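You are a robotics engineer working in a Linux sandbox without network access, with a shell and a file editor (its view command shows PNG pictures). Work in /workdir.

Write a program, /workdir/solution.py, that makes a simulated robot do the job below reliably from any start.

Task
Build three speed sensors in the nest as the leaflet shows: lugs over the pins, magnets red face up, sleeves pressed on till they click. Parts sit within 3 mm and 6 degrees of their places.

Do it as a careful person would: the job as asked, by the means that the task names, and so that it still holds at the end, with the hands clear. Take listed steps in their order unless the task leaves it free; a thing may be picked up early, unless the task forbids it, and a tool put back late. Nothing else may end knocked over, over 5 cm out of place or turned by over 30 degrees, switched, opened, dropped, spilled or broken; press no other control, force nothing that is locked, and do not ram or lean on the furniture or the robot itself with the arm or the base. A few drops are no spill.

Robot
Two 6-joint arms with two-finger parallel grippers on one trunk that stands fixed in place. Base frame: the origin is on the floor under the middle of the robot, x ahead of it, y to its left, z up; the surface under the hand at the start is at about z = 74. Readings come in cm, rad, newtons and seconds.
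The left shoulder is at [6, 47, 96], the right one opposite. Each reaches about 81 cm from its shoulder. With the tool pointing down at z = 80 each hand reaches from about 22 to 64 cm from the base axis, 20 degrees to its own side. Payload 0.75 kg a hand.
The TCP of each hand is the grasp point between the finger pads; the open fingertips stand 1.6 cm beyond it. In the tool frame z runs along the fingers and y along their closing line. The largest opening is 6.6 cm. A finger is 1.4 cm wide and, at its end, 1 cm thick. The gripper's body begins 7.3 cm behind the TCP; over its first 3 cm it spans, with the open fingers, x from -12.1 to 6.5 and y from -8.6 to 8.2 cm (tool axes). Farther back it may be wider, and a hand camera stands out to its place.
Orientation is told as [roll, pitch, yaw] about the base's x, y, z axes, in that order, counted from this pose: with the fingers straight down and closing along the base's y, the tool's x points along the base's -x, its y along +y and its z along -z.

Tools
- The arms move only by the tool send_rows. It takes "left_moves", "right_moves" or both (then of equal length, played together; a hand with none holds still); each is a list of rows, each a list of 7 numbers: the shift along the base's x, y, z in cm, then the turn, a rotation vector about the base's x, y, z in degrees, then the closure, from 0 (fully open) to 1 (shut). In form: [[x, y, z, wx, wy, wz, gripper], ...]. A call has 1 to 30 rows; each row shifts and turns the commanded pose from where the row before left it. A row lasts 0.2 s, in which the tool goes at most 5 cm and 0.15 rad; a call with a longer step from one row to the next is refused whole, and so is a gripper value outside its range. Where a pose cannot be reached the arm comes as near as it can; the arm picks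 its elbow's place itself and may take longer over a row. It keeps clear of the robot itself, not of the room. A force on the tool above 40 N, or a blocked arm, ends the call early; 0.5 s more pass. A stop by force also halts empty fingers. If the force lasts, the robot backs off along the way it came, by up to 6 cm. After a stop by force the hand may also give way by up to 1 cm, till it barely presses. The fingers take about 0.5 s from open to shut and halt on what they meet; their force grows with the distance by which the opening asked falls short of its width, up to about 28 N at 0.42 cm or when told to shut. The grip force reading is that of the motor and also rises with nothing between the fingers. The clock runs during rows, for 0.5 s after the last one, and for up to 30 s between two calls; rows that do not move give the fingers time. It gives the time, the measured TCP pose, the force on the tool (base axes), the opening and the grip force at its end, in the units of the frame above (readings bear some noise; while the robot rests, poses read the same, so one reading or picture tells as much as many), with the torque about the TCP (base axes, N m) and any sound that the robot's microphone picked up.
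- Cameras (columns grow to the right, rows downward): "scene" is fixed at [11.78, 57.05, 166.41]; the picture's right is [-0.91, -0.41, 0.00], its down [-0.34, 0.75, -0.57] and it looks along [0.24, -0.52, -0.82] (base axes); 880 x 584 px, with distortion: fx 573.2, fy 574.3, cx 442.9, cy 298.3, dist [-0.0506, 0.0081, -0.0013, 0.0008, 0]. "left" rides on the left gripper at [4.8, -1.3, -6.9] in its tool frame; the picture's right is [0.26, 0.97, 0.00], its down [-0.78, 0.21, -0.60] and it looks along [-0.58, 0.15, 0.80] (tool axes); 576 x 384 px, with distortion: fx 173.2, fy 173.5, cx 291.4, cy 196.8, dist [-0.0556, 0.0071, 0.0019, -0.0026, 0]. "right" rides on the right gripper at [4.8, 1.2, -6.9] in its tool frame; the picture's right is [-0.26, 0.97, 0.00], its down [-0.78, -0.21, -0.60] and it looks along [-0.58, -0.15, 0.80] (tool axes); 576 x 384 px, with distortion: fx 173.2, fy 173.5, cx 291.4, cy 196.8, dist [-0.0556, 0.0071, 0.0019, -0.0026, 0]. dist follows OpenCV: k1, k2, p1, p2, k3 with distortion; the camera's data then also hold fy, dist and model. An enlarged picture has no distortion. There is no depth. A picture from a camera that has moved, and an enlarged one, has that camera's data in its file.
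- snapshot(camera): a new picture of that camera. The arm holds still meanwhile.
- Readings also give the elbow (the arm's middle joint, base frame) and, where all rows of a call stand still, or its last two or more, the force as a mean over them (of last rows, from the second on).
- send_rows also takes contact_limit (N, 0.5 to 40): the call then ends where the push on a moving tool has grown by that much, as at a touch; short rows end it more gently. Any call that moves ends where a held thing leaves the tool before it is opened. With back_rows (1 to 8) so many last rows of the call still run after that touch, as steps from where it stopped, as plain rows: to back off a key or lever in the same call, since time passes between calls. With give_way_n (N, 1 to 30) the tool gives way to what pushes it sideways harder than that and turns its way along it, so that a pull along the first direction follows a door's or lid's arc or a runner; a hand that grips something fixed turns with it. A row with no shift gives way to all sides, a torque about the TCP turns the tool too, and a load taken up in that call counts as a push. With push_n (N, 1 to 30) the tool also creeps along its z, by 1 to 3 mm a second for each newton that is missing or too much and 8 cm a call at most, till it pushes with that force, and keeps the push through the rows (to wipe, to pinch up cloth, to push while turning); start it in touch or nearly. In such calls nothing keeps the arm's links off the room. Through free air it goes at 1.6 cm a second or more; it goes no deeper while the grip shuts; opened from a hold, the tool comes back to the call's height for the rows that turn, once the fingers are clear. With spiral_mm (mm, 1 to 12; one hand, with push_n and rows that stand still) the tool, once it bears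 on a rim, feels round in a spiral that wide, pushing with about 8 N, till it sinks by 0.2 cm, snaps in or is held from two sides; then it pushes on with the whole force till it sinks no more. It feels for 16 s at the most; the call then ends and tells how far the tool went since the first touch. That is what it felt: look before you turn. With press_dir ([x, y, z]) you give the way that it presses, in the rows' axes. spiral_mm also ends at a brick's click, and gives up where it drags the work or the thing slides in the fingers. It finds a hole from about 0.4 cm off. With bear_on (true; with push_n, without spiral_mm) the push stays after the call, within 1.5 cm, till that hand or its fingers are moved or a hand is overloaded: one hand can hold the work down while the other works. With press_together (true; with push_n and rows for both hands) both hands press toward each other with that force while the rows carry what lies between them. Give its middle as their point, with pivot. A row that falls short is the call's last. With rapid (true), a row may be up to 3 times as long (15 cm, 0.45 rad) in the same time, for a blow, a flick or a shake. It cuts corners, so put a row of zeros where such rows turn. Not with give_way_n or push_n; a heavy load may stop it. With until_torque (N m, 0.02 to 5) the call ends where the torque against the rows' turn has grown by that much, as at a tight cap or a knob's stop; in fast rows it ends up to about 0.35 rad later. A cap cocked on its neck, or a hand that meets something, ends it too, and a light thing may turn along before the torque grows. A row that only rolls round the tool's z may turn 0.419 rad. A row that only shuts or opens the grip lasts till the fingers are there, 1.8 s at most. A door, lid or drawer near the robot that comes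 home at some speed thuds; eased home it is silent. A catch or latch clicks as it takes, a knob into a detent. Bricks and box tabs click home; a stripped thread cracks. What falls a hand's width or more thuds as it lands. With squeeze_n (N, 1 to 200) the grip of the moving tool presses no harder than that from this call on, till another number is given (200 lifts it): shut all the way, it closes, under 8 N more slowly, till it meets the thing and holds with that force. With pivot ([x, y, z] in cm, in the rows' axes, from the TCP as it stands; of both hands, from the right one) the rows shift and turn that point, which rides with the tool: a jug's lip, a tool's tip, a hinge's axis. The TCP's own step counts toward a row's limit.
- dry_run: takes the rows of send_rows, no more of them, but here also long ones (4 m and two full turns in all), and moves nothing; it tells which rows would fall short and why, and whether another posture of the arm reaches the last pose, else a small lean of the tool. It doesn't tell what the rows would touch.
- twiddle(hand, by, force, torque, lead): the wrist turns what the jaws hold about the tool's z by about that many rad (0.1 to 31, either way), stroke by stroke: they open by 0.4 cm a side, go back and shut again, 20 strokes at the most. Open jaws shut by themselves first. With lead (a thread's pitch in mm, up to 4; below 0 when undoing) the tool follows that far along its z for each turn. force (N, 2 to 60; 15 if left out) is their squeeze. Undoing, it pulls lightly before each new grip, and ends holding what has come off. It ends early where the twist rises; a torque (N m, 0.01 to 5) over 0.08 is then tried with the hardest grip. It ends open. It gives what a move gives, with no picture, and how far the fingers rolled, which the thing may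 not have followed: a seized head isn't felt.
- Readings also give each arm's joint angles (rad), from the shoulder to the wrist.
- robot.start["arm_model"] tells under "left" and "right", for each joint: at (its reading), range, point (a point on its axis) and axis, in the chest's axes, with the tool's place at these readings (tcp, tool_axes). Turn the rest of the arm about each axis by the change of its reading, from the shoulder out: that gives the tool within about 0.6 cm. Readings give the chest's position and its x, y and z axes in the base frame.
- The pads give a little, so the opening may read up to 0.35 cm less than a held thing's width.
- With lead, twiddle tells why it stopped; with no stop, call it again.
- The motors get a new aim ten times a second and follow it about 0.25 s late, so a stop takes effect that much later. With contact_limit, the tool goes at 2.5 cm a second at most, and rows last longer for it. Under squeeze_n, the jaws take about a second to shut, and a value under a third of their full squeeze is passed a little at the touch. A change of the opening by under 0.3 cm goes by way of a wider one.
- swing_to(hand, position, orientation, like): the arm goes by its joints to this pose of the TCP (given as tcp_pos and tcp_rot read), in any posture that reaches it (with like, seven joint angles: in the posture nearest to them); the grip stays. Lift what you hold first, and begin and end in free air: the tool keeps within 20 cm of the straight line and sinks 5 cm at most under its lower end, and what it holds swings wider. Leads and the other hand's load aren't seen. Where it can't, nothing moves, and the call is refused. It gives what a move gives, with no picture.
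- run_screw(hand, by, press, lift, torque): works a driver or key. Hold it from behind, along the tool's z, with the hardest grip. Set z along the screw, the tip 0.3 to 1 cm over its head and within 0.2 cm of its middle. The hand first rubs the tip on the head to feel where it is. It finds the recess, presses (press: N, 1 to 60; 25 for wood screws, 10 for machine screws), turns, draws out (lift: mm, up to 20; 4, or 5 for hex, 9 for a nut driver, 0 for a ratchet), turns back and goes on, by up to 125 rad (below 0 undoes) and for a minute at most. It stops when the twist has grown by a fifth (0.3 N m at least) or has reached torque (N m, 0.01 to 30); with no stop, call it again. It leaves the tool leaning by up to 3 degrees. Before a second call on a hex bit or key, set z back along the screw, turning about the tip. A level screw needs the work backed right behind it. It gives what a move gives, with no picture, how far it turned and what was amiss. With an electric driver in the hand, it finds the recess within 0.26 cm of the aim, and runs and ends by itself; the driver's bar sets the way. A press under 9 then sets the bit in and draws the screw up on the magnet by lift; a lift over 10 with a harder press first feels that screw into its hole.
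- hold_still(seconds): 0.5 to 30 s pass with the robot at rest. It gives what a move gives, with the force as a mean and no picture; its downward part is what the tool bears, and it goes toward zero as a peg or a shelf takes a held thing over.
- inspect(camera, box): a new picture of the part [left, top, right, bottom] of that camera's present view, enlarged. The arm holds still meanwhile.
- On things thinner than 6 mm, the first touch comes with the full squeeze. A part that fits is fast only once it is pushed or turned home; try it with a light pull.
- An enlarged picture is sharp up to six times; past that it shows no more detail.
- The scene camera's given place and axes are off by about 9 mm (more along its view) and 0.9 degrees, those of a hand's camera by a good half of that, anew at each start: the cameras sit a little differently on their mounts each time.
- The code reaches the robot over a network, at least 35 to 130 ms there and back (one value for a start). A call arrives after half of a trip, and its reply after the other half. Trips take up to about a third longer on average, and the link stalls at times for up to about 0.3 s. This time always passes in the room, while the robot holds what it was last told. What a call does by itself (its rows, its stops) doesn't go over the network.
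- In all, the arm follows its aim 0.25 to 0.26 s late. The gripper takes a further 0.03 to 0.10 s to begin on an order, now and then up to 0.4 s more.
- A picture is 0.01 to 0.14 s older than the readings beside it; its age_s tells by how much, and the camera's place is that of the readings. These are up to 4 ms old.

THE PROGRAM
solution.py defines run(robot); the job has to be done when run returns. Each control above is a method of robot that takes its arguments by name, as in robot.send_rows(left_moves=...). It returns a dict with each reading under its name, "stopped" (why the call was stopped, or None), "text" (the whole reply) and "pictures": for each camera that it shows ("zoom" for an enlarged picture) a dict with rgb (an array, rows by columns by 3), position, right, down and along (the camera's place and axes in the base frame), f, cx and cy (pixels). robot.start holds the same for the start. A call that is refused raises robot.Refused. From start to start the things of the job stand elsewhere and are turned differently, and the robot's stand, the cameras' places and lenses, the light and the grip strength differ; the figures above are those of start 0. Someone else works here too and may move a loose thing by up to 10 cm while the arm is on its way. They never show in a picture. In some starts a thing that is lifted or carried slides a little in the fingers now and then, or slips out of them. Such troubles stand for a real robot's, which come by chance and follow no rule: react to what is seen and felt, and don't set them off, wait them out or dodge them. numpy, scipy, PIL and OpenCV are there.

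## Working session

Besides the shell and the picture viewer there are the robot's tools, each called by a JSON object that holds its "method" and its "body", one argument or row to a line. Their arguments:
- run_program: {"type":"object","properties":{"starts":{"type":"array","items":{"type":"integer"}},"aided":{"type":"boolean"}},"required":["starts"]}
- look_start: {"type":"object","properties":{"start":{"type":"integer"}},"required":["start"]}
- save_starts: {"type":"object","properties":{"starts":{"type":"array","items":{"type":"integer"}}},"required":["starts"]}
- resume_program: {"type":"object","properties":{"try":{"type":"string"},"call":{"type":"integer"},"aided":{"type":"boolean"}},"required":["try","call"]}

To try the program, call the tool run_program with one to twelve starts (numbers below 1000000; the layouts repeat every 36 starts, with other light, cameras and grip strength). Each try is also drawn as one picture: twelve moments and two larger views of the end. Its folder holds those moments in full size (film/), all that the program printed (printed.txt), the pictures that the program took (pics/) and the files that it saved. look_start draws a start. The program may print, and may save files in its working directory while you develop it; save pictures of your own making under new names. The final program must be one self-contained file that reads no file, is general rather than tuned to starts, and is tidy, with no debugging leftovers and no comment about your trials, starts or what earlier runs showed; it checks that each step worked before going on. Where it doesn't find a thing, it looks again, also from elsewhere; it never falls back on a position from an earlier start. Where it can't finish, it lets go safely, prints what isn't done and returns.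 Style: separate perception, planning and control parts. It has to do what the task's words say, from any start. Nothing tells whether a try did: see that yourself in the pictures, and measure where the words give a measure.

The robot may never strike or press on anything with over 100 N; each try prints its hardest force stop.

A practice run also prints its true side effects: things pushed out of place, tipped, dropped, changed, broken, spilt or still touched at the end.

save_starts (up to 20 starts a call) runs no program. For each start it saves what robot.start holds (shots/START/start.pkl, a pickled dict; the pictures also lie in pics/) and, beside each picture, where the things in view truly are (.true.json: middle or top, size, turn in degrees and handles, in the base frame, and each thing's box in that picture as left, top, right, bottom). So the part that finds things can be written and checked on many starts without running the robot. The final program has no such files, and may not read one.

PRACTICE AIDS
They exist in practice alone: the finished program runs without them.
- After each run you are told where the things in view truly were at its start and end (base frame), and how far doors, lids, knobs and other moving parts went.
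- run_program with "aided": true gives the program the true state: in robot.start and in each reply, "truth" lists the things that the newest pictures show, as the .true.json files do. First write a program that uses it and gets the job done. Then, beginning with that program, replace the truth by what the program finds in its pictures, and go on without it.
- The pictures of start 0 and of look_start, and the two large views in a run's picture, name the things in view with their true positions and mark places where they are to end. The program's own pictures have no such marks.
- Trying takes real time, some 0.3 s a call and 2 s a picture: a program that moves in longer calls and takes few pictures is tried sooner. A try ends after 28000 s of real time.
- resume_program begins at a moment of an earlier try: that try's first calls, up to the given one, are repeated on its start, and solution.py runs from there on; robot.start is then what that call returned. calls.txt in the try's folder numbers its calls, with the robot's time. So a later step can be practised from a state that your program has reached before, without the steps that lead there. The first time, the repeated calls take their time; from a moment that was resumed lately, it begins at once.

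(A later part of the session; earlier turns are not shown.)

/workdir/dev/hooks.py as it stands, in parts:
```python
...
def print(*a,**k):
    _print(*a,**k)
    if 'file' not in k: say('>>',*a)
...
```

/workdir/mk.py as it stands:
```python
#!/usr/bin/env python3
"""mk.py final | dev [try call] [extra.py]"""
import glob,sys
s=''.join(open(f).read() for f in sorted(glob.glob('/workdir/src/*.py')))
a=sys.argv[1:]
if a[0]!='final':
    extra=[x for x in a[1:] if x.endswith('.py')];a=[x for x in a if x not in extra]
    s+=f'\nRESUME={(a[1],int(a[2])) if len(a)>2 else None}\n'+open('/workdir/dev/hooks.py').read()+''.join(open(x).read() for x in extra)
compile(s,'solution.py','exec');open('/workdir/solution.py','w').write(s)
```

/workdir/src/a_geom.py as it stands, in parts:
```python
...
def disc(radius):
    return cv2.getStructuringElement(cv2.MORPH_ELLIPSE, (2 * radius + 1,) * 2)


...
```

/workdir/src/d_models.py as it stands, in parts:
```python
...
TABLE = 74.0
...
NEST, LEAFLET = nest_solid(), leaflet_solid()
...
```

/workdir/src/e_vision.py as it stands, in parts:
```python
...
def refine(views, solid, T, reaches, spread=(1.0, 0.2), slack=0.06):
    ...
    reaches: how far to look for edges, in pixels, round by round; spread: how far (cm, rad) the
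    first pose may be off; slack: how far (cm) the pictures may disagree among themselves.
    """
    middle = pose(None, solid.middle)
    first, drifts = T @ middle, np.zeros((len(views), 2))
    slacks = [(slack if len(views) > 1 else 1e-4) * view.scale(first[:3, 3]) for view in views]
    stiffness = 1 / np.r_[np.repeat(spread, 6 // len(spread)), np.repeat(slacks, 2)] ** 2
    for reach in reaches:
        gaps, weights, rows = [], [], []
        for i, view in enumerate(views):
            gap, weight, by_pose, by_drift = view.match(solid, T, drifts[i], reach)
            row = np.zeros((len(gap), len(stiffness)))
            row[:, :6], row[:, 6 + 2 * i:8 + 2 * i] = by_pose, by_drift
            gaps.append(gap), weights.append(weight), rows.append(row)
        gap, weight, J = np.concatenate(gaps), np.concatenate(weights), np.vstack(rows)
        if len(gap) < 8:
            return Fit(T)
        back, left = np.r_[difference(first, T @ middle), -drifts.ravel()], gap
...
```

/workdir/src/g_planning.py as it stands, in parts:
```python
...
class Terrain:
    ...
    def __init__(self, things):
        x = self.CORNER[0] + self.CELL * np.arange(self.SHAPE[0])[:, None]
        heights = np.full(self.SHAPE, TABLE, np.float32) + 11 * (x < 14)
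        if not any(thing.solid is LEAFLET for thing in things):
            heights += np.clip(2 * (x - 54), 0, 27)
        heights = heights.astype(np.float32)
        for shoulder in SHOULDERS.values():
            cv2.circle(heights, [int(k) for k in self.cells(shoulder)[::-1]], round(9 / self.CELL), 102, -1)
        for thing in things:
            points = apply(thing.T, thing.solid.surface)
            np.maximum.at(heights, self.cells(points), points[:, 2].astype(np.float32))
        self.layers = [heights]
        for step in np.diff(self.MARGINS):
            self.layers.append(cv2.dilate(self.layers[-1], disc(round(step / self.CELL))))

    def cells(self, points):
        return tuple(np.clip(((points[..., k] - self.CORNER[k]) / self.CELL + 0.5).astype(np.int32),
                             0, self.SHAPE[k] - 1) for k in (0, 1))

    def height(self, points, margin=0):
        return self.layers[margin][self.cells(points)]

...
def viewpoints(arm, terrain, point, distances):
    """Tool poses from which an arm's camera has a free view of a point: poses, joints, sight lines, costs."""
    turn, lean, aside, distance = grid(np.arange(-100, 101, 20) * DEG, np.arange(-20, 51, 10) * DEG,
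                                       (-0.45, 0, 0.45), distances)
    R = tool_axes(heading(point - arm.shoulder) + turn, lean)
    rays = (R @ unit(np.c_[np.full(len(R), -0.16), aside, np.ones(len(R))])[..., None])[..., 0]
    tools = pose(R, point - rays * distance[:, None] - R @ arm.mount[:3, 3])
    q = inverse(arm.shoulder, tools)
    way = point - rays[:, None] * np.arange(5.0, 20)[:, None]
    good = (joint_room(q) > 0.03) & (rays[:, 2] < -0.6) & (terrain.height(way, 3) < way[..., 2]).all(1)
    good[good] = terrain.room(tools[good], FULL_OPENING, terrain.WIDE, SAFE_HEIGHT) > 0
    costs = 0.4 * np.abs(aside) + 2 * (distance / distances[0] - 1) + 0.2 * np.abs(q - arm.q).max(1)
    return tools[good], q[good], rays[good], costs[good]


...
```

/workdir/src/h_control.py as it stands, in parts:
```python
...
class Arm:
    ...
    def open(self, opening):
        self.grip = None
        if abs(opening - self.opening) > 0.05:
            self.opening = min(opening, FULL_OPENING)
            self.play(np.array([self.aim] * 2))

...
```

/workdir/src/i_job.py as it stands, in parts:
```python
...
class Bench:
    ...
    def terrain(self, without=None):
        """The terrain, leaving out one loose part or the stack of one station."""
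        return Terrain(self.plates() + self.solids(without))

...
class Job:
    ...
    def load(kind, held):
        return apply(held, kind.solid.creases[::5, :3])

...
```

{"method": "run_program", "body": {
  "starts": [0]
}}

```text
start 0: the program ran to its end; ended at 197 s after 87 calls; force stops 0; side effects: none; picture: runs/012_start0/film.png
truly, at the start (base frame, cm): sensor head middle [56.1, 39.6, 77.2], turned 117.0 degrees; seal ring middle [57.5, -6.5, 74.4], turned -167.0 degrees; ring magnet middle [47.3, 41.6, 74.4], turned -155.0 degrees; copper coil middle [27.1, -39.4, 74.8], turned 85.0 degrees; sensor head middle [55.7, 15.2, 77.2], turned 30.0 degrees; seal ring middle [30.2, -13.0, 74.4], turned -173.0 degrees; ring magnet middle [48.5, -5.2, 74.4], turned 179.0 degrees; copper coil middle [52.8, 7.5, 74.8], turned -8.0 degrees; sensor head middle [27.9, 39.0, 77.2], turned 88.0 degrees; seal ring middle [29.7, -1.5, 74.4], turned 157.0 degrees; ring magnet middle [32.6, 27.5, 75.2], turned 139.0 degrees; copper coil middle [55.1, -1.3, 74.8], turned -89.0 degrees; sensor sleeve middle [26.8, -22.1, 75.8], turned 98.0 degrees; sensor sleeve middle [37.8, -12.9, 75.8], turned -88.0 degrees; sensor sleeve middle [50.0, -9.7, 75.8], turned -36.0 degrees; coil kit board middle [39.5, -25.5, 74.6], turned -90.0 degrees
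truly, at the end (base frame, cm): seal ring middle [57.5, -6.5, 74.4], turned -167.0 degrees; ring magnet middle [47.3, 41.6, 74.4], turned -155.0 degrees; copper coil middle [27.1, -39.4, 74.8], turned 85.0 degrees; sensor head middle [55.7, 15.2, 77.2], turned 30.0 degrees; seal ring middle [30.2, -13.0, 74.4], turned -173.0 degrees; ring magnet middle [48.5, -5.2, 74.4], turned 179.0 degrees; copper coil middle [52.8, 7.5, 74.8], turned -8.0 degrees; sensor head middle [27.9, 39.0, 77.2], turned 88.0 degrees; seal ring middle [29.7, -1.5, 74.4], turned 157.0 degrees; ring magnet middle [32.6, 27.5, 75.2], turned 139.0 degrees; copper coil middle [55.1, -1.3, 74.8], turned -89.0 degrees; sensor sleeve middle [26.8, -22.1, 75.8], turned 98.0 degrees; sensor sleeve middle [37.8, -12.9, 75.8], turned -88.0 degrees; sensor sleeve middle [50.0, -9.7, 75.8], turned -36.0 degrees; coil kit board middle [39.5, -25.5, 74.6], turned -90.0 degrees; head kit board middle [39.5, 29.5, 75.2], turned -90.0 degrees
solution.py", line 1565, in survey
    T = fit_leaflet([view for view in views if view.target[0] > 55 and abs(view.target[1]) < 36])
  File "solution.py", line 1886, in g
    r=f(*a,**k)
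  File "solution.py", line 809, in fit_leaflet
    fit = refine(views, LEAFLET, poses[score.argmax()].astype(float), (24, 16, 10, 6, 4, 3),
                 (2, 2, 0.3, 0.005, 0.02, 0.08), 0.3)
  File "solution.py", line 630, in refine
    gap, weight, J = np.concatenate(gaps), np.concatenate(weights), np.vstack(rows)
                     ~~~~~~~~~~~~~~^^^^^^
ValueError: need at least one array to concatenate
```

```bash
cd /workdir; wc -l src/*.py solution.py | tail -12; cat runs/012_start0/log.txt | head -30
```

```text
   109 src/a_geom.py
    89 src/b_kin.py
   114 src/c_solid.py
   172 src/d_models.py
   240 src/e_vision.py
   245 src/f_perception.py
   266 src/g_planning.py
   165 src/h_control.py
   455 src/i_job.py
  1947 solution.py
  3802 total
[3 8s] mount [-0.14  0.06  0.18  0.05  0.02  0.47]
[4 8s] mount [-0.95  0.13  0.71  0.05  0.16  0.41]
[61 157s]    !! None ['left hand out of reach, approached as far as the arm can: row 15 (row 15: the arm is stretched; short by 0.7 cm and 0.035 rad)']
[62 157s] nest [41.8  2.  76.5] tilt 0.0 yaw 0 [array([  6.,  -5.,   1., -18., -25.,  19.]), array([  6.,   1.,   2., -21., -34.,  39.])]
[87 197s] Traceback (most recent call last):
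  File "solution.py", line 1945, in run
    try: _run(Spy(robot))
         ~~~~^^^^^^^^^^^^
  File "solution.py", line 1851, in run
    job.prepare()
    ~~~~~~~~~~~^^
  File "solution.py", line 1647, in prepare
    self.scout.survey()
    ~~~~~~~~~~~~~~~~~^^
  File "solution.py", line 1565, in survey
    T = fit_leaflet([view for view in views if view.target[0] > 55 and abs(view.target[1]) < 36])
  File "solution.py", line 1886, in g
    r=f(*a,**k)
  File "solution.py", line 809, in fit_leaflet
    fit = refine(views, LEAFLET, poses[score.argmax()].astype(float), (24, 16, 10, 6, 4, 3),
                 (2, 2, 0.3, 0.005, 0.02, 0.08), 0.3)
  File "solution.py", line 630, in refine
    gap, weight, J = np.concatenate(gaps), np.concatenate(weights), np.vstack(rows)
                     ~~~~~~~~~~~~~~^^^^^^
ValueError: need at least one array to concatenate

[87 197s] END cpu 9
```

```bash
cd /workdir; python3 - <<'E'
s=open('src/g_planning.py').read()
s=s.replace('''        x = self.CORNER[0] + self.CELL * np.arange(self.SHAPE[0])[:, None]
        heights = np.full(self.SHAPE, TABLE, np.float32) + 11 * (x < 14)
        if not any(thing.solid is LEAFLET for thing in things):
            heights += np.clip(2 * (x - 54), 0, 27)
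        heights = heights.astype(np.float32)
''','''        x = self.CORNER[0] + self.CELL * np.arange(self.SHAPE[0], dtype=np.float32)[:, None]
        heights = (np.full(self.SHAPE, TABLE) + 11 * (x < 14)).astype(np.float32)       # with the robot's stand
''').replace('''        self.layers = [heights]
        for step in np.diff(self.MARGINS):
            self.layers.append(cv2.dilate(self.layers[-1], disc(round(step / self.CELL))))
''','''        self.layers = [heights]
        if not any(thing.solid is LEAFLET for thing in things):     # keep off wherever it may stand
            heights = np.maximum(heights, TABLE + np.clip(2 * (x - 54), 0, 27)).astype(np.float32)
        for step in np.diff(self.MARGINS):
            heights = cv2.dilate(heights, disc(round(step / self.CELL)))
            self.layers.append(heights)
''').replace("(terrain.height(way, 3) < way[..., 2])","(terrain.height(way) < way[..., 2] - 2)")
open('src/g_planning.py','w').write(s)
s=open('src/e_vision.py').read()
s=s.replace("""        gaps, weights, rows = [], [], []
""","""        gaps, weights, rows = [np.zeros(0)], [np.zeros(0)], [np.zeros((0, len(stiffness)))]
""")
open('src/e_vision.py','w').write(s)
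E
./mk.py dev; cd dev; cat > r1.py <<'E'
from core import *
V,F,S=pickle.load(open('../runs/012_start0/log.pkl','rb'))
for c,kw,r in S:
    if 55<c<66:
        h=[k for k in kw if 'moves' in k][0][:-6];print(c,h,len(kw[h+'_moves']),r[h+'_tcp_pos'],r[h+'_joint angles'])
E
python3 r1.py
```

```text
56 left 12 [51.06, 5.35, 89.59] [0.656, 0.963, 0.0, 0.597, 0.283, 1.428, -0.956]
58 left 30 [25.5, 6.32, 97.23] [1.264, 0.513, 0.0, 1.182, -0.323, 1.707, 2.103]
59 left 1 [25.47, 6.33, 97.25] [1.264, 0.511, 0.0, 1.183, -0.323, 1.707, 2.103]
61 left 16 [47.1, 14.82, 98.13] [0.634, 0.993, 0.0, 0.232, 0.096, 2.138, 0.534]
63 left 17 [34.42, 47.35, 97.08] [-0.005, -0.065, 0.0, 1.963, -0.01, 1.445, -0.04]
65 left 11 [48.8, 49.29, 95.99] [-0.089, 0.396, 0.0, 1.37, 0.075, 1.56, 0.595]
```

{"method": "run_program", "body": {
  "starts": [0]
}}

```text
start 0: the program ran to its end; ended at 1978 s after 1208 calls; force stops 0; side effects: ss seal on the floor; picture: runs/013_start0/film.png
truly, at the start (base frame, cm): sensor head middle [56.1, 39.6, 77.2], turned 117.0 degrees; seal ring middle [57.5, -6.5, 74.4], turned -167.0 degrees; ring magnet middle [47.3, 41.6, 74.4], turned -155.0 degrees; copper coil middle [27.1, -39.4, 74.8], turned 85.0 degrees; sensor head middle [55.7, 15.2, 77.2], turned 30.0 degrees; seal ring middle [30.2, -13.0, 74.4], turned -173.0 degrees; ring magnet middle [48.5, -5.2, 74.4], turned 179.0 degrees; copper coil middle [52.8, 7.5, 74.8], turned -8.0 degrees; sensor head middle [27.9, 39.0, 77.2], turned 88.0 degrees; seal ring middle [29.7, -1.5, 74.4], turned 157.0 degrees; ring magnet middle [32.6, 27.5, 75.2], turned 139.0 degrees; copper coil middle [55.1, -1.3, 74.8], turned -89.0 degrees; sensor sleeve middle [26.8, -22.1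, 75.8], turned 98.0 degrees; sensor sleeve middle [37.8, -12.9, 75.8], turned -88.0 degrees; sensor sleeve middle [50.0, -9.7, 75.8], turned -36.0 degrees; coil kit board middle [39.5, -25.5, 74.6], turned -90.0 degrees
truly, at the end (base frame, cm): sensor head middle [29.5, 2.9, 74.9], turned -110.0 degrees; seal ring middle [40.4, -61.6, 1.4], turned 145.0 degrees; ring magnet middle [47.3, 41.6, 74.4], turned -155.0 degrees; copper coil middle [27.1, -39.4, 74.8], turned 85.0 degrees; sensor head middle [40.5, 9.5, 78.2], turned -90.0 degrees; seal ring middle [41.2, -5.6, 77.7], turned 174.0 degrees; ring magnet middle [48.5, -5.2, 74.4], turned 179.0 degrees; copper coil middle [52.8, 7.5, 74.8], turned -8.0 degrees; sensor head middle [40.4, -5.5, 78.2], turned -90.0 degrees; seal ring middle [41.3, 9.5, 77.7], turned 173.0 degrees; ring magnet middle [32.6, 27.5, 75.2], turned 139.0 degrees; copper coil middle [55.1, -1.3, 74.8], turned -89.0 degrees; sensor sleeve middle [26.8, -22.1, 75.8], turned 98.0 degrees; sensor sleeve middle [37.8, -12.9, 75.8], turned -88.0 degrees; sensor sleeve middle [50.0, -9.7, 75.8], turned -36.0 degrees; head kit board middle [39.5, 29.5, 75.2], turned -90.0 degrees
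ring: its station is not as it should be
ring: its station is not as it should be
ring: its station is not as it should be
ring: its station is not as it should be
ring: its station is not as it should be
Not finished: a ring is nowhere to be seen
```

```bash
cd /workdir; head -130 runs/013_start0/log.txt | cut -c1-190
```

```text
[3 8s] mount [-0.14  0.06  0.18  0.04  0.03  0.47]
[4 8s] mount [-0.95  0.13  0.71  0.05  0.18  0.42]
[60 151s] nest [41.8   1.98 76.5 ] tilt 0.0 yaw 0 [array([  5.,  -4.,  -1., -17., -25.,  19.]), array([  6.,   1.,   3., -21., -34.,  39.])]
[97 211s] leaflet [64.1  -0.08 74.  ] tilt 0.0 yaw 0
[100 220s] boards ['[ 39.97 -25.61  74.  ] tilt 0.0 yaw 0', '[39.86 29.31 74.  ] tilt 0.0 yaw 0']
[104 228s]   #0 identify magnet e0.94 c0.91 n196 [47.84 41.58 74.55] tilt 0.2 yaw 0
[108 233s]   #1 identify head e0.91 c0.65 n447 [56.65 39.51 77.42] tilt 0.4 yaw -152
[112 244s]   #2 identify head e0.89 c0.95 n454 [56.25 15.14 77.37] tilt 0.2 yaw 120
[116 250s]   #3 identify coil e0.79 c0.71 n328 [53.36  7.45 74.88] tilt 1.0 yaw 0
[121 265s]   #4 identify magnet e0.96 c0.95 n195 [48.99 -5.28 74.4 ] tilt 0.6 yaw 0
[125 270s]   #5 identify sleeve e0.79 c1.00 n383 [50.56 -9.66 75.71] tilt 0.1 yaw -0
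[129 274s]   #6 identify coil e0.69 c0.80 n330 [55.67 -1.3  74.76] tilt 1.1 yaw -0
[133 281s]   #7 identify ring e0.89 c1.00 n389 [58.06 -6.52 74.38] tilt 0.1 yaw -0
[137 288s]   #8 identify sleeve e0.82 c1.00 n390 [ 38.25 -12.98  75.73] tilt 0.3 yaw 0
[141 295s]   #9 identify ring e0.90 c1.00 n374 [ 30.72 -13.06  74.38] tilt 0.1 yaw 0
[145 300s]   #10 identify sleeve e0.79 c1.00 n386 [ 27.37 -22.1   75.73] tilt 0.1 yaw -0
[149 307s]   #11 identify ring e0.88 c1.00 n381 [30.2  -1.56 74.44] tilt 0.1 yaw 0
[153 314s]   #12 identify coil e0.82 c0.81 n330 [ 27.62 -39.48  74.7 ] tilt 0.9 yaw 0
[157 321s]   #13 identify sleeve e0.29 c1.00 n332 [ 74.38 -33.1   76.17] tilt 30.0 yaw -105
[159 326s]   #14 identify sleeve e0.41 c1.00 n412 [ 75.26 -34.28  76.  ] tilt 47.4 yaw 0
[163 332s]   #15 identify sleeve e0.25 c1.00 n353 [ 71.45 -39.12  76.03] tilt 62.6 yaw -0
[165 335s]   #16 identify sleeve e0.34 c1.00 n564 [ 74.13 -38.86  75.18] tilt 87.1 yaw 0
[169 343s]   #17 identify sleeve e0.32 c1.00 n373 [ 73.41 -40.19  76.29] tilt 57.0 yaw -15
[171 349s]   #18 identify sleeve e0.34 c1.00 n559 [ 73.41 -39.81  76.12] tilt 59.8 yaw -0
[176 363s]   #19 identify magnet e0.98 c0.99 n195 [33.14 27.37 75.3 ] tilt 0.5 yaw -0
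[180 370s]   #20 identify head e0.87 c0.95 n440 [28.4  38.83 77.32] tilt 0.2 yaw 178
[180 370s] STATE head
[180 370s] MOVE head [56.25 15.14 77.37] tilt 0.0 yaw 120 to 2 stops 1
[180 370s]   grasp left cost 0.3 d 1.88 lean 7 az -30 q [-0.56  0.96  0.95  0.01  1.1  -0.04]
[182 377s]   #21 confirm head e0.88 c0.86 n222 moved [-0.01  0.03 -0.  ] [-0.07 -0.13 -0.01]
[182 377s]   grasp left cost 0.3 d 1.88 lean 7 az -30 q [-0.56  0.96  0.95  0.01  1.1  -0.04]
[186 382s]   #22 confirm head e0.89 c0.88 n430 moved [ 0.    0.01 -0.  ] [-0.08 -0.17  0.02]
[195 390s]   lined up: miss 0.045 above -0.76
[200 394s]   lowered: left -0.14 off [-0.14  0.02] turn [ 0.31  0.26 -0.11] F [-16.2, 10.9, 2.2]
[201 396s]   closed 1.79 16.5
[203 398s]   #23 held head e0.77 c0.95 n155 moved [ 0.    0.02 -0.04] [ 1.03  1.17 -0.12]
[203 398s]   stop ('[41.78  9.48 76.5 ] tilt 0.0 yaw 0', np.True_)
[207 408s]   #24 find_station nest e0.82 c1.00 n151 moved [ 0.02 -0.04  0.02] [-0.   -0.15  0.03]
[208 408s]   #25 held head e0.81 c0.98 n154 moved [0.01 0.   0.  ] [-0.08  0.11 -0.13]
[234 432s]   lined up: miss 0.049 above -0.57
[240 437s]   lowered: left 0.08 off [0.06 0.03] turn [-0.33 -0.16 -0.2 ] F [5.6, -2.1, 9.0]
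[243 441s] STATE head
[243 441s] MOVE head [56.65 39.51 77.42] tilt 0.0 yaw -152 to 1 stops 1
[243 441s]   grasp left cost 0.4 d 1.88 lean 8 az -212 q [-0.17  0.82  1.22  0.05  1.22 -2.77]
[246 454s]   #26 confirm head e0.91 c0.96 n211 moved [-0.03 -0.04 -0.  ] [-0.1  -0.28  0.02]
[246 454s]   grasp left cost 0.4 d 1.88 lean 8 az -212 q [-0.18  0.82  1.22  0.05  1.22 -2.77]
[250 459s]   #27 confirm head e0.89 c0.95 n419 moved [ 0.    0.   -0.02] [-0.14 -0.33  0.06]
[257 466s]   lined up: miss 0.009 above -0.05
[261 469s]   lowered: left -0.05 off [-0.12 -0.1 ] turn [-0.02  0.3   0.06] F [-17.6, 3.1, 1.8]
[262 471s]   closed 1.78 18.0
[264 473s]   #28 held head e0.71 c0.98 n184 moved [ 0.06 -0.11  0.04] [ 0.8  -0.9   0.22]
[264 473s]   stop ('[41.8   1.98 76.5 ] tilt 0.0 yaw 0', np.True_)
[268 487s]   #29 find_station nest e0.79 c1.00 n108 moved [-0.01 -0.02 -0.05] [ 0.   -0.09  0.05]
[269 487s]   #30 held head e0.88 c0.99 n184 moved [0.01 0.02 0.01] [-0.74  0.74 -0.3 ]
[288 506s]   lined up: miss 0.030 above -0.66
[293 510s]   lowered: left 0.02 off [ 0.09 -0.04] turn [-1.33 -0.81 -0.05] F [5.0, -5.5, 13.9]
[296 515s] STATE head
[296 515s] MOVE head [28.4  38.83 77.32] tilt 0.0 yaw 178 to 0 stops 1
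[296 515s]   grasp left cost 0.9 d 1.88 lean 23 az -242 q [-0.54  0.29  2.33  0.26  0.88 -2.8 ]
[299 524s]   #31 confirm head e0.91 c0.92 n213 moved [-0.03  0.04 -0.01] [ 0.03 -0.29  0.03]
[299 524s]   #32 recheck other e0.00 c0.00 n0 moved [0. 0. 0.] [0. 0. 0.]
[299 524s]   grasp left cost 0.9 d 1.88 lean 23 az -242 q [-0.53  0.29  2.33  0.26  0.88 -2.8 ]
[303 529s]   #33 confirm head e0.89 c0.91 n427 moved [-0.    0.01 -0.01] [-0.05 -0.37  0.11]
[306 532s]   lined up: miss 0.063 above 0.05
[310 535s]   lowered: left -0.03 off [ 0.17 -0.12] turn [-0.2  -0.37 -0.02] F [2.8, -1.4, 4.9]
[311 537s]   closed 1.78 16.8
[313 540s]   #34 held head e0.86 c0.69 n191 moved [ 0.11 -0.09 -0.01] [-0.13  0.37  0.09]
[313 540s]   stop ('[41.82 -5.52 76.5 ] tilt 0.0 yaw 0', np.True_)
[317 552s]   #35 find_station nest e0.70 c1.00 n133 moved [-0.   -0.   -0.06] [ 0.02 -0.07 -0.01]
[318 552s]   #36 held head e0.84 c0.95 n191 moved [-0.    0.01 -0.  ] [ 0.07  0.22 -0.13]
[340 573s]   lined up: miss 0.035 above -0.52
[345 577s]   lowered: left 0.13 off [ 0.15 -0.09] turn [-1.46 -1.46  0.45] F [2.1, -0.7, 11.0]
[348 582s] STATE ring
[348 582s] MOVE ring [30.2  -1.56 74.44] tilt 0.0 yaw -0 to 2 stops 2
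[348 582s]   grasp left cost 0.0 d 2.71 lean 0 az -60 q [-1.11  0.93  1.1  -0.    1.11 -0.06]
[350 584s]   #37 confirm ring e0.92 c1.00 n184 moved [ 0.03 -0.01 -0.11] [-0.03 -0.31 -0.  ]
[350 584s]   grasp left cost 0.0 d 2.71 lean 0 az -60 q [-1.11  0.93  1.09 -0.    1.11 -0.06]
[354 590s]   #38 confirm ring e0.92 c1.00 n366 moved [0.02 0.02 0.03] [-0.02 -0.16 -0.  ]
[360 596s]   lined up: miss 0.077 above -0.06
[364 599s]   lowered: left 0.00 off [ 0.05 -0.11] turn [-0.26 -0.05 -0.1 ] F [1.1, -2.5, 2.6]
[365 601s]   closed 2.61 17.1
[367 604s]   #39 held ring e0.86 c1.00 n164 moved [-0.04  0.11  0.02] [-0.15 -0.56 -0.  ]
[367 604s]   stop ('[41.78  9.48 77.4 ] tilt 0.0 yaw 15', np.True_)
[370 608s]   #40 find_station head e0.70 c0.90 n208 moved [ 0.05 -0.06 -0.  ] [ 0.02 -0.05 -0.07]
[371 608s]   #41 held ring e0.82 c1.00 n165 moved [-0.  0. -0.] [ 0.06  0.11 -0.  ]
[379 617s]   lined up: miss 0.035 above -0.15
[385 622s]   lowered: left 0.09 off [0.08 0.13] turn [ 0.23 -0.49 -0.09] F [4.5, -4.9, 10.0]
[388 627s] STATE ring
[388 627s] MOVE ring [ 30.72 -13.06  74.38] tilt 0.0 yaw 0 to 0 stops 2
[388 627s]   grasp right cost 0.0 d 2.71 lean 0 az 60 q [ 0.94  0.59  1.79  0.    0.76 -0.11]
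[391 636s]   #42 confirm ring e0.89 c1.00 n184 moved [-0.    0.03  0.03] [ 0.22 -0.19 -0.  ]
[391 636s]   #43 recheck other e1.00 c1.00 n9 moved [0.09 0.16 0.  ] [0.   0.   0.05]
[391 636s]   grasp right cost 0.0 d 2.71 lean 0 az 60 q [ 0.94  0.59  1.79 -0.    0.76 -0.1 ]
[395 641s]   #44 confirm ring e0.86 c1.00 n366 moved [-0.01  0.    0.02] [ 0.09 -0.09 -0.  ]
[406 650s]   lined up: miss 0.050 above -0.21
[410 654s]   lowered: left 0.00 off [ 0.26 -0.09] turn [ 0.19 -0.45 -0.28] F [3.9, 3.3, 5.1]
[411 656s]   closed 2.59 17.7
[413 658s]   #45 held ring e0.83 c1.00 n163 moved [ 0.1  -0.21  0.02] [ 0.07 -0.54  0.01]
[413 658s]   stop ('[41.82 -5.52 77.4 ] tilt 0.0 yaw -15', np.True_)
[416 663s]   #46 find_station head e0.72 c0.90 n208 moved [ 0.04 -0.06 -0.05] [ 0.08  0.   -0.04]
[417 663s]   #47 held ring e0.77 c1.00 n164 moved [-0.01 -0.   -0.  ] [0.02 0.07 0.  ]
[428 674s]   lined up: miss 0.039 above -0.51
[433 678s]   lowered: left 0.11 off [-0.1  -0.08] turn [ 0.32  0.04 -0.46] F [1.0, 1.7, 10.5]
[436 683s] STATE ring
[436 683s] MOVE ring [58.06 -6.52 74.38] tilt 0.0 yaw -0 to 1 stops 2
[436 683s]   grasp right cost 2.1 d 2.71 lean -30 az -150 q [ 0.69  1.01  1.04 -0.15  0.58 -2.87]
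[439 692s]   #48 confirm ring e0.88 c1.00 n184 moved [-0.05  0.04 -0.01] [ 0.17 -0.05 -0.  ]
[439 692s]   #49 recheck coil e0.86 c0.78 n145 moved [-0.09 -0.02 -0.  ] [0.02 0.   0.  ]
[439 692s]   grasp right cost 2.1 d 2.71 lean -30 az -150 q [ 0.69  1.01  1.04 -0.15  0.58 -2.87]
[443 697s]   #50 confirm ring e0.90 c1.00 n371 moved [ 0.02 -0.01  0.  ] [0.16 0.12 0.  ]
[448 702s]   lined up: miss 0.047 above -0.21
[456 708s]   lowered: left 0.14 off [-0.06 -0.06] turn [-0.4   0.21  0.11] F [-14.8, -14.4, 3.3]
[457 710s]   closed 2.55 18.1
[459 713s]   #51 held ring e0.89 c1.00 n160 moved [-0.03  0.37  0.06] [ 0.61 -0.21 -0.01]
[459 713s]   stop ('[41.8   1.98 77.4 ] tilt 0.0 yaw -31', np.True_)
[462 718s]   #52 find_station head e0.80 c0.85 n213 moved [-0.01 -0.01  0.01] [0.14 0.04 0.01]
[463 718s]   #53 held ring e0.91 c1.00 n160 moved [-0.01  0.   -0.  ] [ 0.01  0.06 -0.  ]
[469 725s]   lined up: miss 0.017 above -0.01
[472 728s]   lowered: left 1.52 off [0.12 0.18] turn [ 0.06 -0.27  0.3 ] F [3.6, 5.6, 6.0]
[476 733s]   #54 find_station head e0.80 c0.81 n208 moved [-0.06  0.09  0.01] [0.13 0.05 0.09]
[477 733s]   #55 held ring e0.89 c1.00 n160 moved [ 0. -0.  0.] [-0.02 -0.2   0.  ]
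[497 752s]   lined up: miss 0.008 above -0.85
[499 753s]   lowered: left 0.90 off [0.12 0.  ] turn [ 0.9  -0.89 -0.55] F [-8.5, -9.1, 8.3]
[503 758s]   #56 find_station head e0.24 c0.43 n206 moved [-0.76  0.31 -0.22] [ 0.08 -0.06  1.42]
[503 758s] >> ring: its station is not as it should be
[504 760s] STATE ring
[507 769s]    !! None ['heard: thud']
[514 777s]   #57 identify ring e0.90 c1.00 n372 [ 53.84 -18.56  74.31] tilt 0.3 yaw -0
[514 777s] MOVE ring [ 53.84 -18.56  74.31] tilt 0.0 yaw 0 to 1 stops 2
[514 777s]   grasp right cost 0.3 d 2.71 lean 15 az 30 q [ 0.54  0.81  1.37 -0.01  0.7   0.02]
```

```bash
cd /workdir; ls; wc -l src/*.py dev/*.py; cat mk.py; cat dev/hooks.py
```

```text
dev
mk.py
mont.py
pics
runs
shots
solution.py
src
start0
   109 src/a_geom.py
    89 src/b_kin.py
   114 src/c_solid.py
   172 src/d_models.py
   240 src/e_vision.py
   245 src/f_perception.py
   266 src/g_planning.py
   165 src/h_control.py
   455 src/i_job.py
    24 dev/a1.py
    29 dev/a2.py
    27 dev/a3.py
    29 dev/a4.py
    21 dev/a5.py
    34 dev/base0.py
    42 dev/c1.py
    30 dev/core.py
    45 dev/d1.py
    31 dev/d2.py
    49 dev/e_data.py
    33 dev/exp_base.py
    18 dev/f0.py
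    46 dev/f1.py
    90 dev/hooks.py
    24 dev/kin.py
    35 dev/n1.py
    21 dev/n2.py
    23 dev/n3.py
    28 dev/n4.py
    12 dev/n5.py
    21 dev/n6.py
     6 dev/p1.py
     6 dev/p2.py
     9 dev/p3.py
     5 dev/r1.py
    28 dev/s1.py
    20 dev/s2.py
     9 dev/t1.py
    13 dev/t2.py
    25 dev/util.py
     3 dev/v1.py
    10 dev/v2.py
   145 dev/vis0.py
  2846 total
#!/usr/bin/env python3
"""mk.py final | dev [try call] [extra.py]"""
import glob,sys
s=''.join(open(f).read() for f in sorted(glob.glob('/workdir/src/*.py')))
a=sys.argv[1:]
if a[0]!='final':
    extra=[x for x in a[1:] if x.endswith('.py')];a=[x for x in a if x not in extra]
    s+=f'\nRESUME={(a[1],int(a[2])) if len(a)>2 else None}\n'+open('/workdir/dev/hooks.py').read()+''.join(open(x).read() for x in extra)
compile(s,'solution.py','exec');open('/workdir/solution.py','w').write(s)


# ---------------- development hooks ----------------
import pickle,sys,time,traceback,os
np.set_printoptions(precision=2,suppress=True,linewidth=200)
class Dev:
    calls=0;clock=0;pics=0;views=[];fits=[];steps=[];log=None;truth=None;job=None
def say(*a):
    print(f'[{Dev.calls} {Dev.clock:.0f}s]',*a,file=Dev.log,flush=True)
class Spy:
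    def __init__(s,robot): s.r=robot;s.start=robot.start;s.Refused=robot.Refused
    def __getattr__(s,name):
        def call(**kw):
            r=getattr(s.r,name)(**kw);Dev.calls+=1;Dev.clock=r.get('clock',Dev.clock);Dev.pics+=len(r['pictures'])
            if r.get('truth'): Dev.truth=r['truth']
            if name!='inspect':
                Dev.steps.append((Dev.calls,kw,{k:v for k,v in r.items() if k not in('pictures','text','truth')}))
                extra=[l for l in r['text'].split('\n') if any(w in l.lower() for w in('sound','click','thud','hear','short'))]
                if r['stopped'] or extra: say('   !!',r['stopped'],extra)
            return r
        return call
def short(T,solid=None):
    p=T[:3,3] if solid is None else apply(T,solid.middle)
    return f'{p} tilt {angle(T[:3,2],UP)/DEG:.1f} yaw {heading(T[:3,0])/DEG:.0f}'
def hook(owner,name,after=None,before=None):
    f=owner[name] if isinstance(owner,dict) else getattr(owner,name)
    def g(*a,**k):
        if before: before(*a,**k)
        r=f(*a,**k)
        if after: after(r,*a,**k)
        return r
    if isinstance(owner,dict): owner[name]=g
    else: setattr(owner,name,g)
def _view(v,arm,point,half):
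    v.n=Dev.pics;Dev.views.append(dict(n=v.n,call=Dev.calls,side=arm.side,T=v.T,f=v.f,c=v.centre,fingers=v.fingers,target=point,gains=arm.gains,mount=arm.mount,width=arm.width,by=sys._getframe(2).f_code.co_name))
def _name(solid): return next((k.name for k in KINDS if k.solid.creases is solid.creases),'nest' if solid is NEST else 'other')
def _fit(tag,views,solid,fit,T0=None):
    Dev.fits.append(dict(tag=tag,views=[v.n for v in views],solid=_name(solid),bodies=solid.bodies,T=fit.T,T0=T0,edges=fit.edges,colour=fit.colour,count=fit.count,call=Dev.calls))
    d='' if T0 is None else f'moved {apply(fit.T,solid.middle)-apply(T0,solid.middle)} {difference(fit.T,T0)[3:]/DEG}'
    say(f'  #{len(Dev.fits)-1} {tag} {_name(solid)} e{fit.edges:.2f} c{fit.colour:.2f} n{fit.count}',short(fit.T,solid) if T0 is None else d)
G=globals()
hook(Arm,'view',_view)
hook(G,'identify',lambda r,views,place,*a:_fit('identify',views,r[1].solid,r[0]) if r[1] else say('  identify nothing',place))
hook(G,'track',lambda r,views,thing,*a:_fit(sys._getframe(2).f_code.co_name,views,thing.solid,r,thing.T))
hook(G,'fit_held',lambda r,view,kind,tool,held:_fit('held',[view],kind.solid,r,tool@held))
hook(G,'fit_mount',lambda r,p,o,m:say('mount',None if r is None else difference(r,m)*[1,1,1,57,57,57]))
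hook(G,'fit_nest',lambda r,v,g,rad:r is None and say('nest missed',v.n))
hook(G,'fit_leaflet',lambda r,v:say('leaflet',None if r is None else short(r)))
hook(Mosaic,'boards',lambda r,*a:say('boards',[short(b.T) for b in r]))
hook(Scout,'calibrate',lambda r,s:say('nest',short(s.bench.nest.T),[(a.calibration.offsets*1e3).round() for a in s.arms]))
hook(Journey,'best_stop',lambda r,j,arm,held,o:say('  stop',r and (short(r[0]),r[1])))
hook(Arm,'line_up',lambda r,a,g,h,t:say(f'  lined up: miss {a.miss(g):.3f} above {a.above(g)-h:.2f}'))
hook(Arm,'lower',lambda r,a,g,*k:say(f'  lowered: left {r:.2f} off {(apply(a.tool,FINGERTIP)-apply(g,FINGERTIP))[:2]} turn {difference(a.tool,g)[3:]/DEG} F {a.reply[a.side+"_wrist_force"]}'))
hook(Arm,'close',lambda r,a:say('  closed',a.width,a.reply[a.side+'_finger_force']))
hook(Arm,'bear',lambda r,a,F:norm(F)>0 and say('  bear',F,apply(a.tool,FINGERTIP),a.reply[a.side+'_wrist_force']))
def _grasp(r,j,terrain,T,near=None):
    if sys._getframe(2).f_code.co_name=='pick':
        W=T@r.tool;say(f'  grasp {r.arm.side} cost {r.cost:.1f} d {r.diameter} lean {np.arcsin(-W[2,0])/DEG:.0f} az {heading(W[:3,1])/DEG-90:.0f} q {inverse(r.arm.shoulder,W)}')
hook(Journey,'best_grasp',_grasp)
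hook(Job,'move',None,lambda j,part,index,jo:say('MOVE',part.kind.name,short(part.T,part.solid),'to',index,'stops',len(jo.stops)))
def _state(job,kind):
    robots=[a.robot for a in job.arms]
    for a in job.arms: a.robot=None
    pickle.dump(dict(arms=[{k:(v.__dict__ if k=='calibration' else v) for k,v in a.__dict__.items()} for a in job.arms],active=job.scout.active and job.scout.active.side,
        nest=job.bench.nest.T,leaflet=job.bench.leaflet and job.bench.leaflet.T,boards=[(BOARDS.index(b.solid),b.T) for b in job.bench.boards],loose=[(KINDS.index(t.kind),t.T) for t in job.bench.loose],
        built=[[KINDS.index(k) for k in b] for b in job.bench.built],table=job.bench.table,last=job.last_seen),open(f'state{Dev.calls}.pkl','wb'))
    for a,r in zip(job.arms,robots): a.robot=r
    say('STATE',kind.name)
hook(Job,'advance',None,_state)
def restore(job,path):
    S=pickle.load(open(path,'rb'));b=job.bench
    for a,d in zip(job.arms,S['arms']):
        a.calibration.__dict__.update(d['calibration']);a.__dict__.update({k:v for k,v in d.items() if k not in('robot','calibration')})
        if a.side==S['active']: job.scout.active=a
    b.nest=Thing(NEST,S['nest']);b.leaflet=None if S['leaflet'] is None else Thing(LEAFLET,S['leaflet']);b.boards=[Thing(BOARDS[i],T) for i,T in S['boards']]
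    b.loose=[Thing(KINDS[i].solid,T,KINDS[i]) for i,T in S['loose']];b.built=[[KINDS[i] for i in k] for k in S['built']];b.table=S['table'];job.last_seen=S['last']
_print=print
def print(*a,**k):
    _print(*a,**k)
    if 'file' not in k: say('>>',*a)
_run=run
def run(robot):
    Dev.log=open('log.txt','w');t0=time.process_time()
    if RESUME:
        Dev.calls=RESUME[1];Job.prepare=lambda j:restore(j,f'/workdir/runs/{RESUME[0]}/state{RESUME[1]}.pkl')
        if 'left' not in robot.start['pictures']:
            st=pickle.load(open('/workdir/shots/0/start.pkl','rb'));robot.start.update({k:v for k,v in st.items() if k not in robot.start or k=='pictures'})
    try: _run(Spy(robot))
    except Exception: say(traceback.format_exc());_print(traceback.format_exc()[-600:])
    say('END cpu',round(time.process_time()-t0));pickle.dump((Dev.views,Dev.fits,Dev.steps),open('log.pkl','wb'))
```

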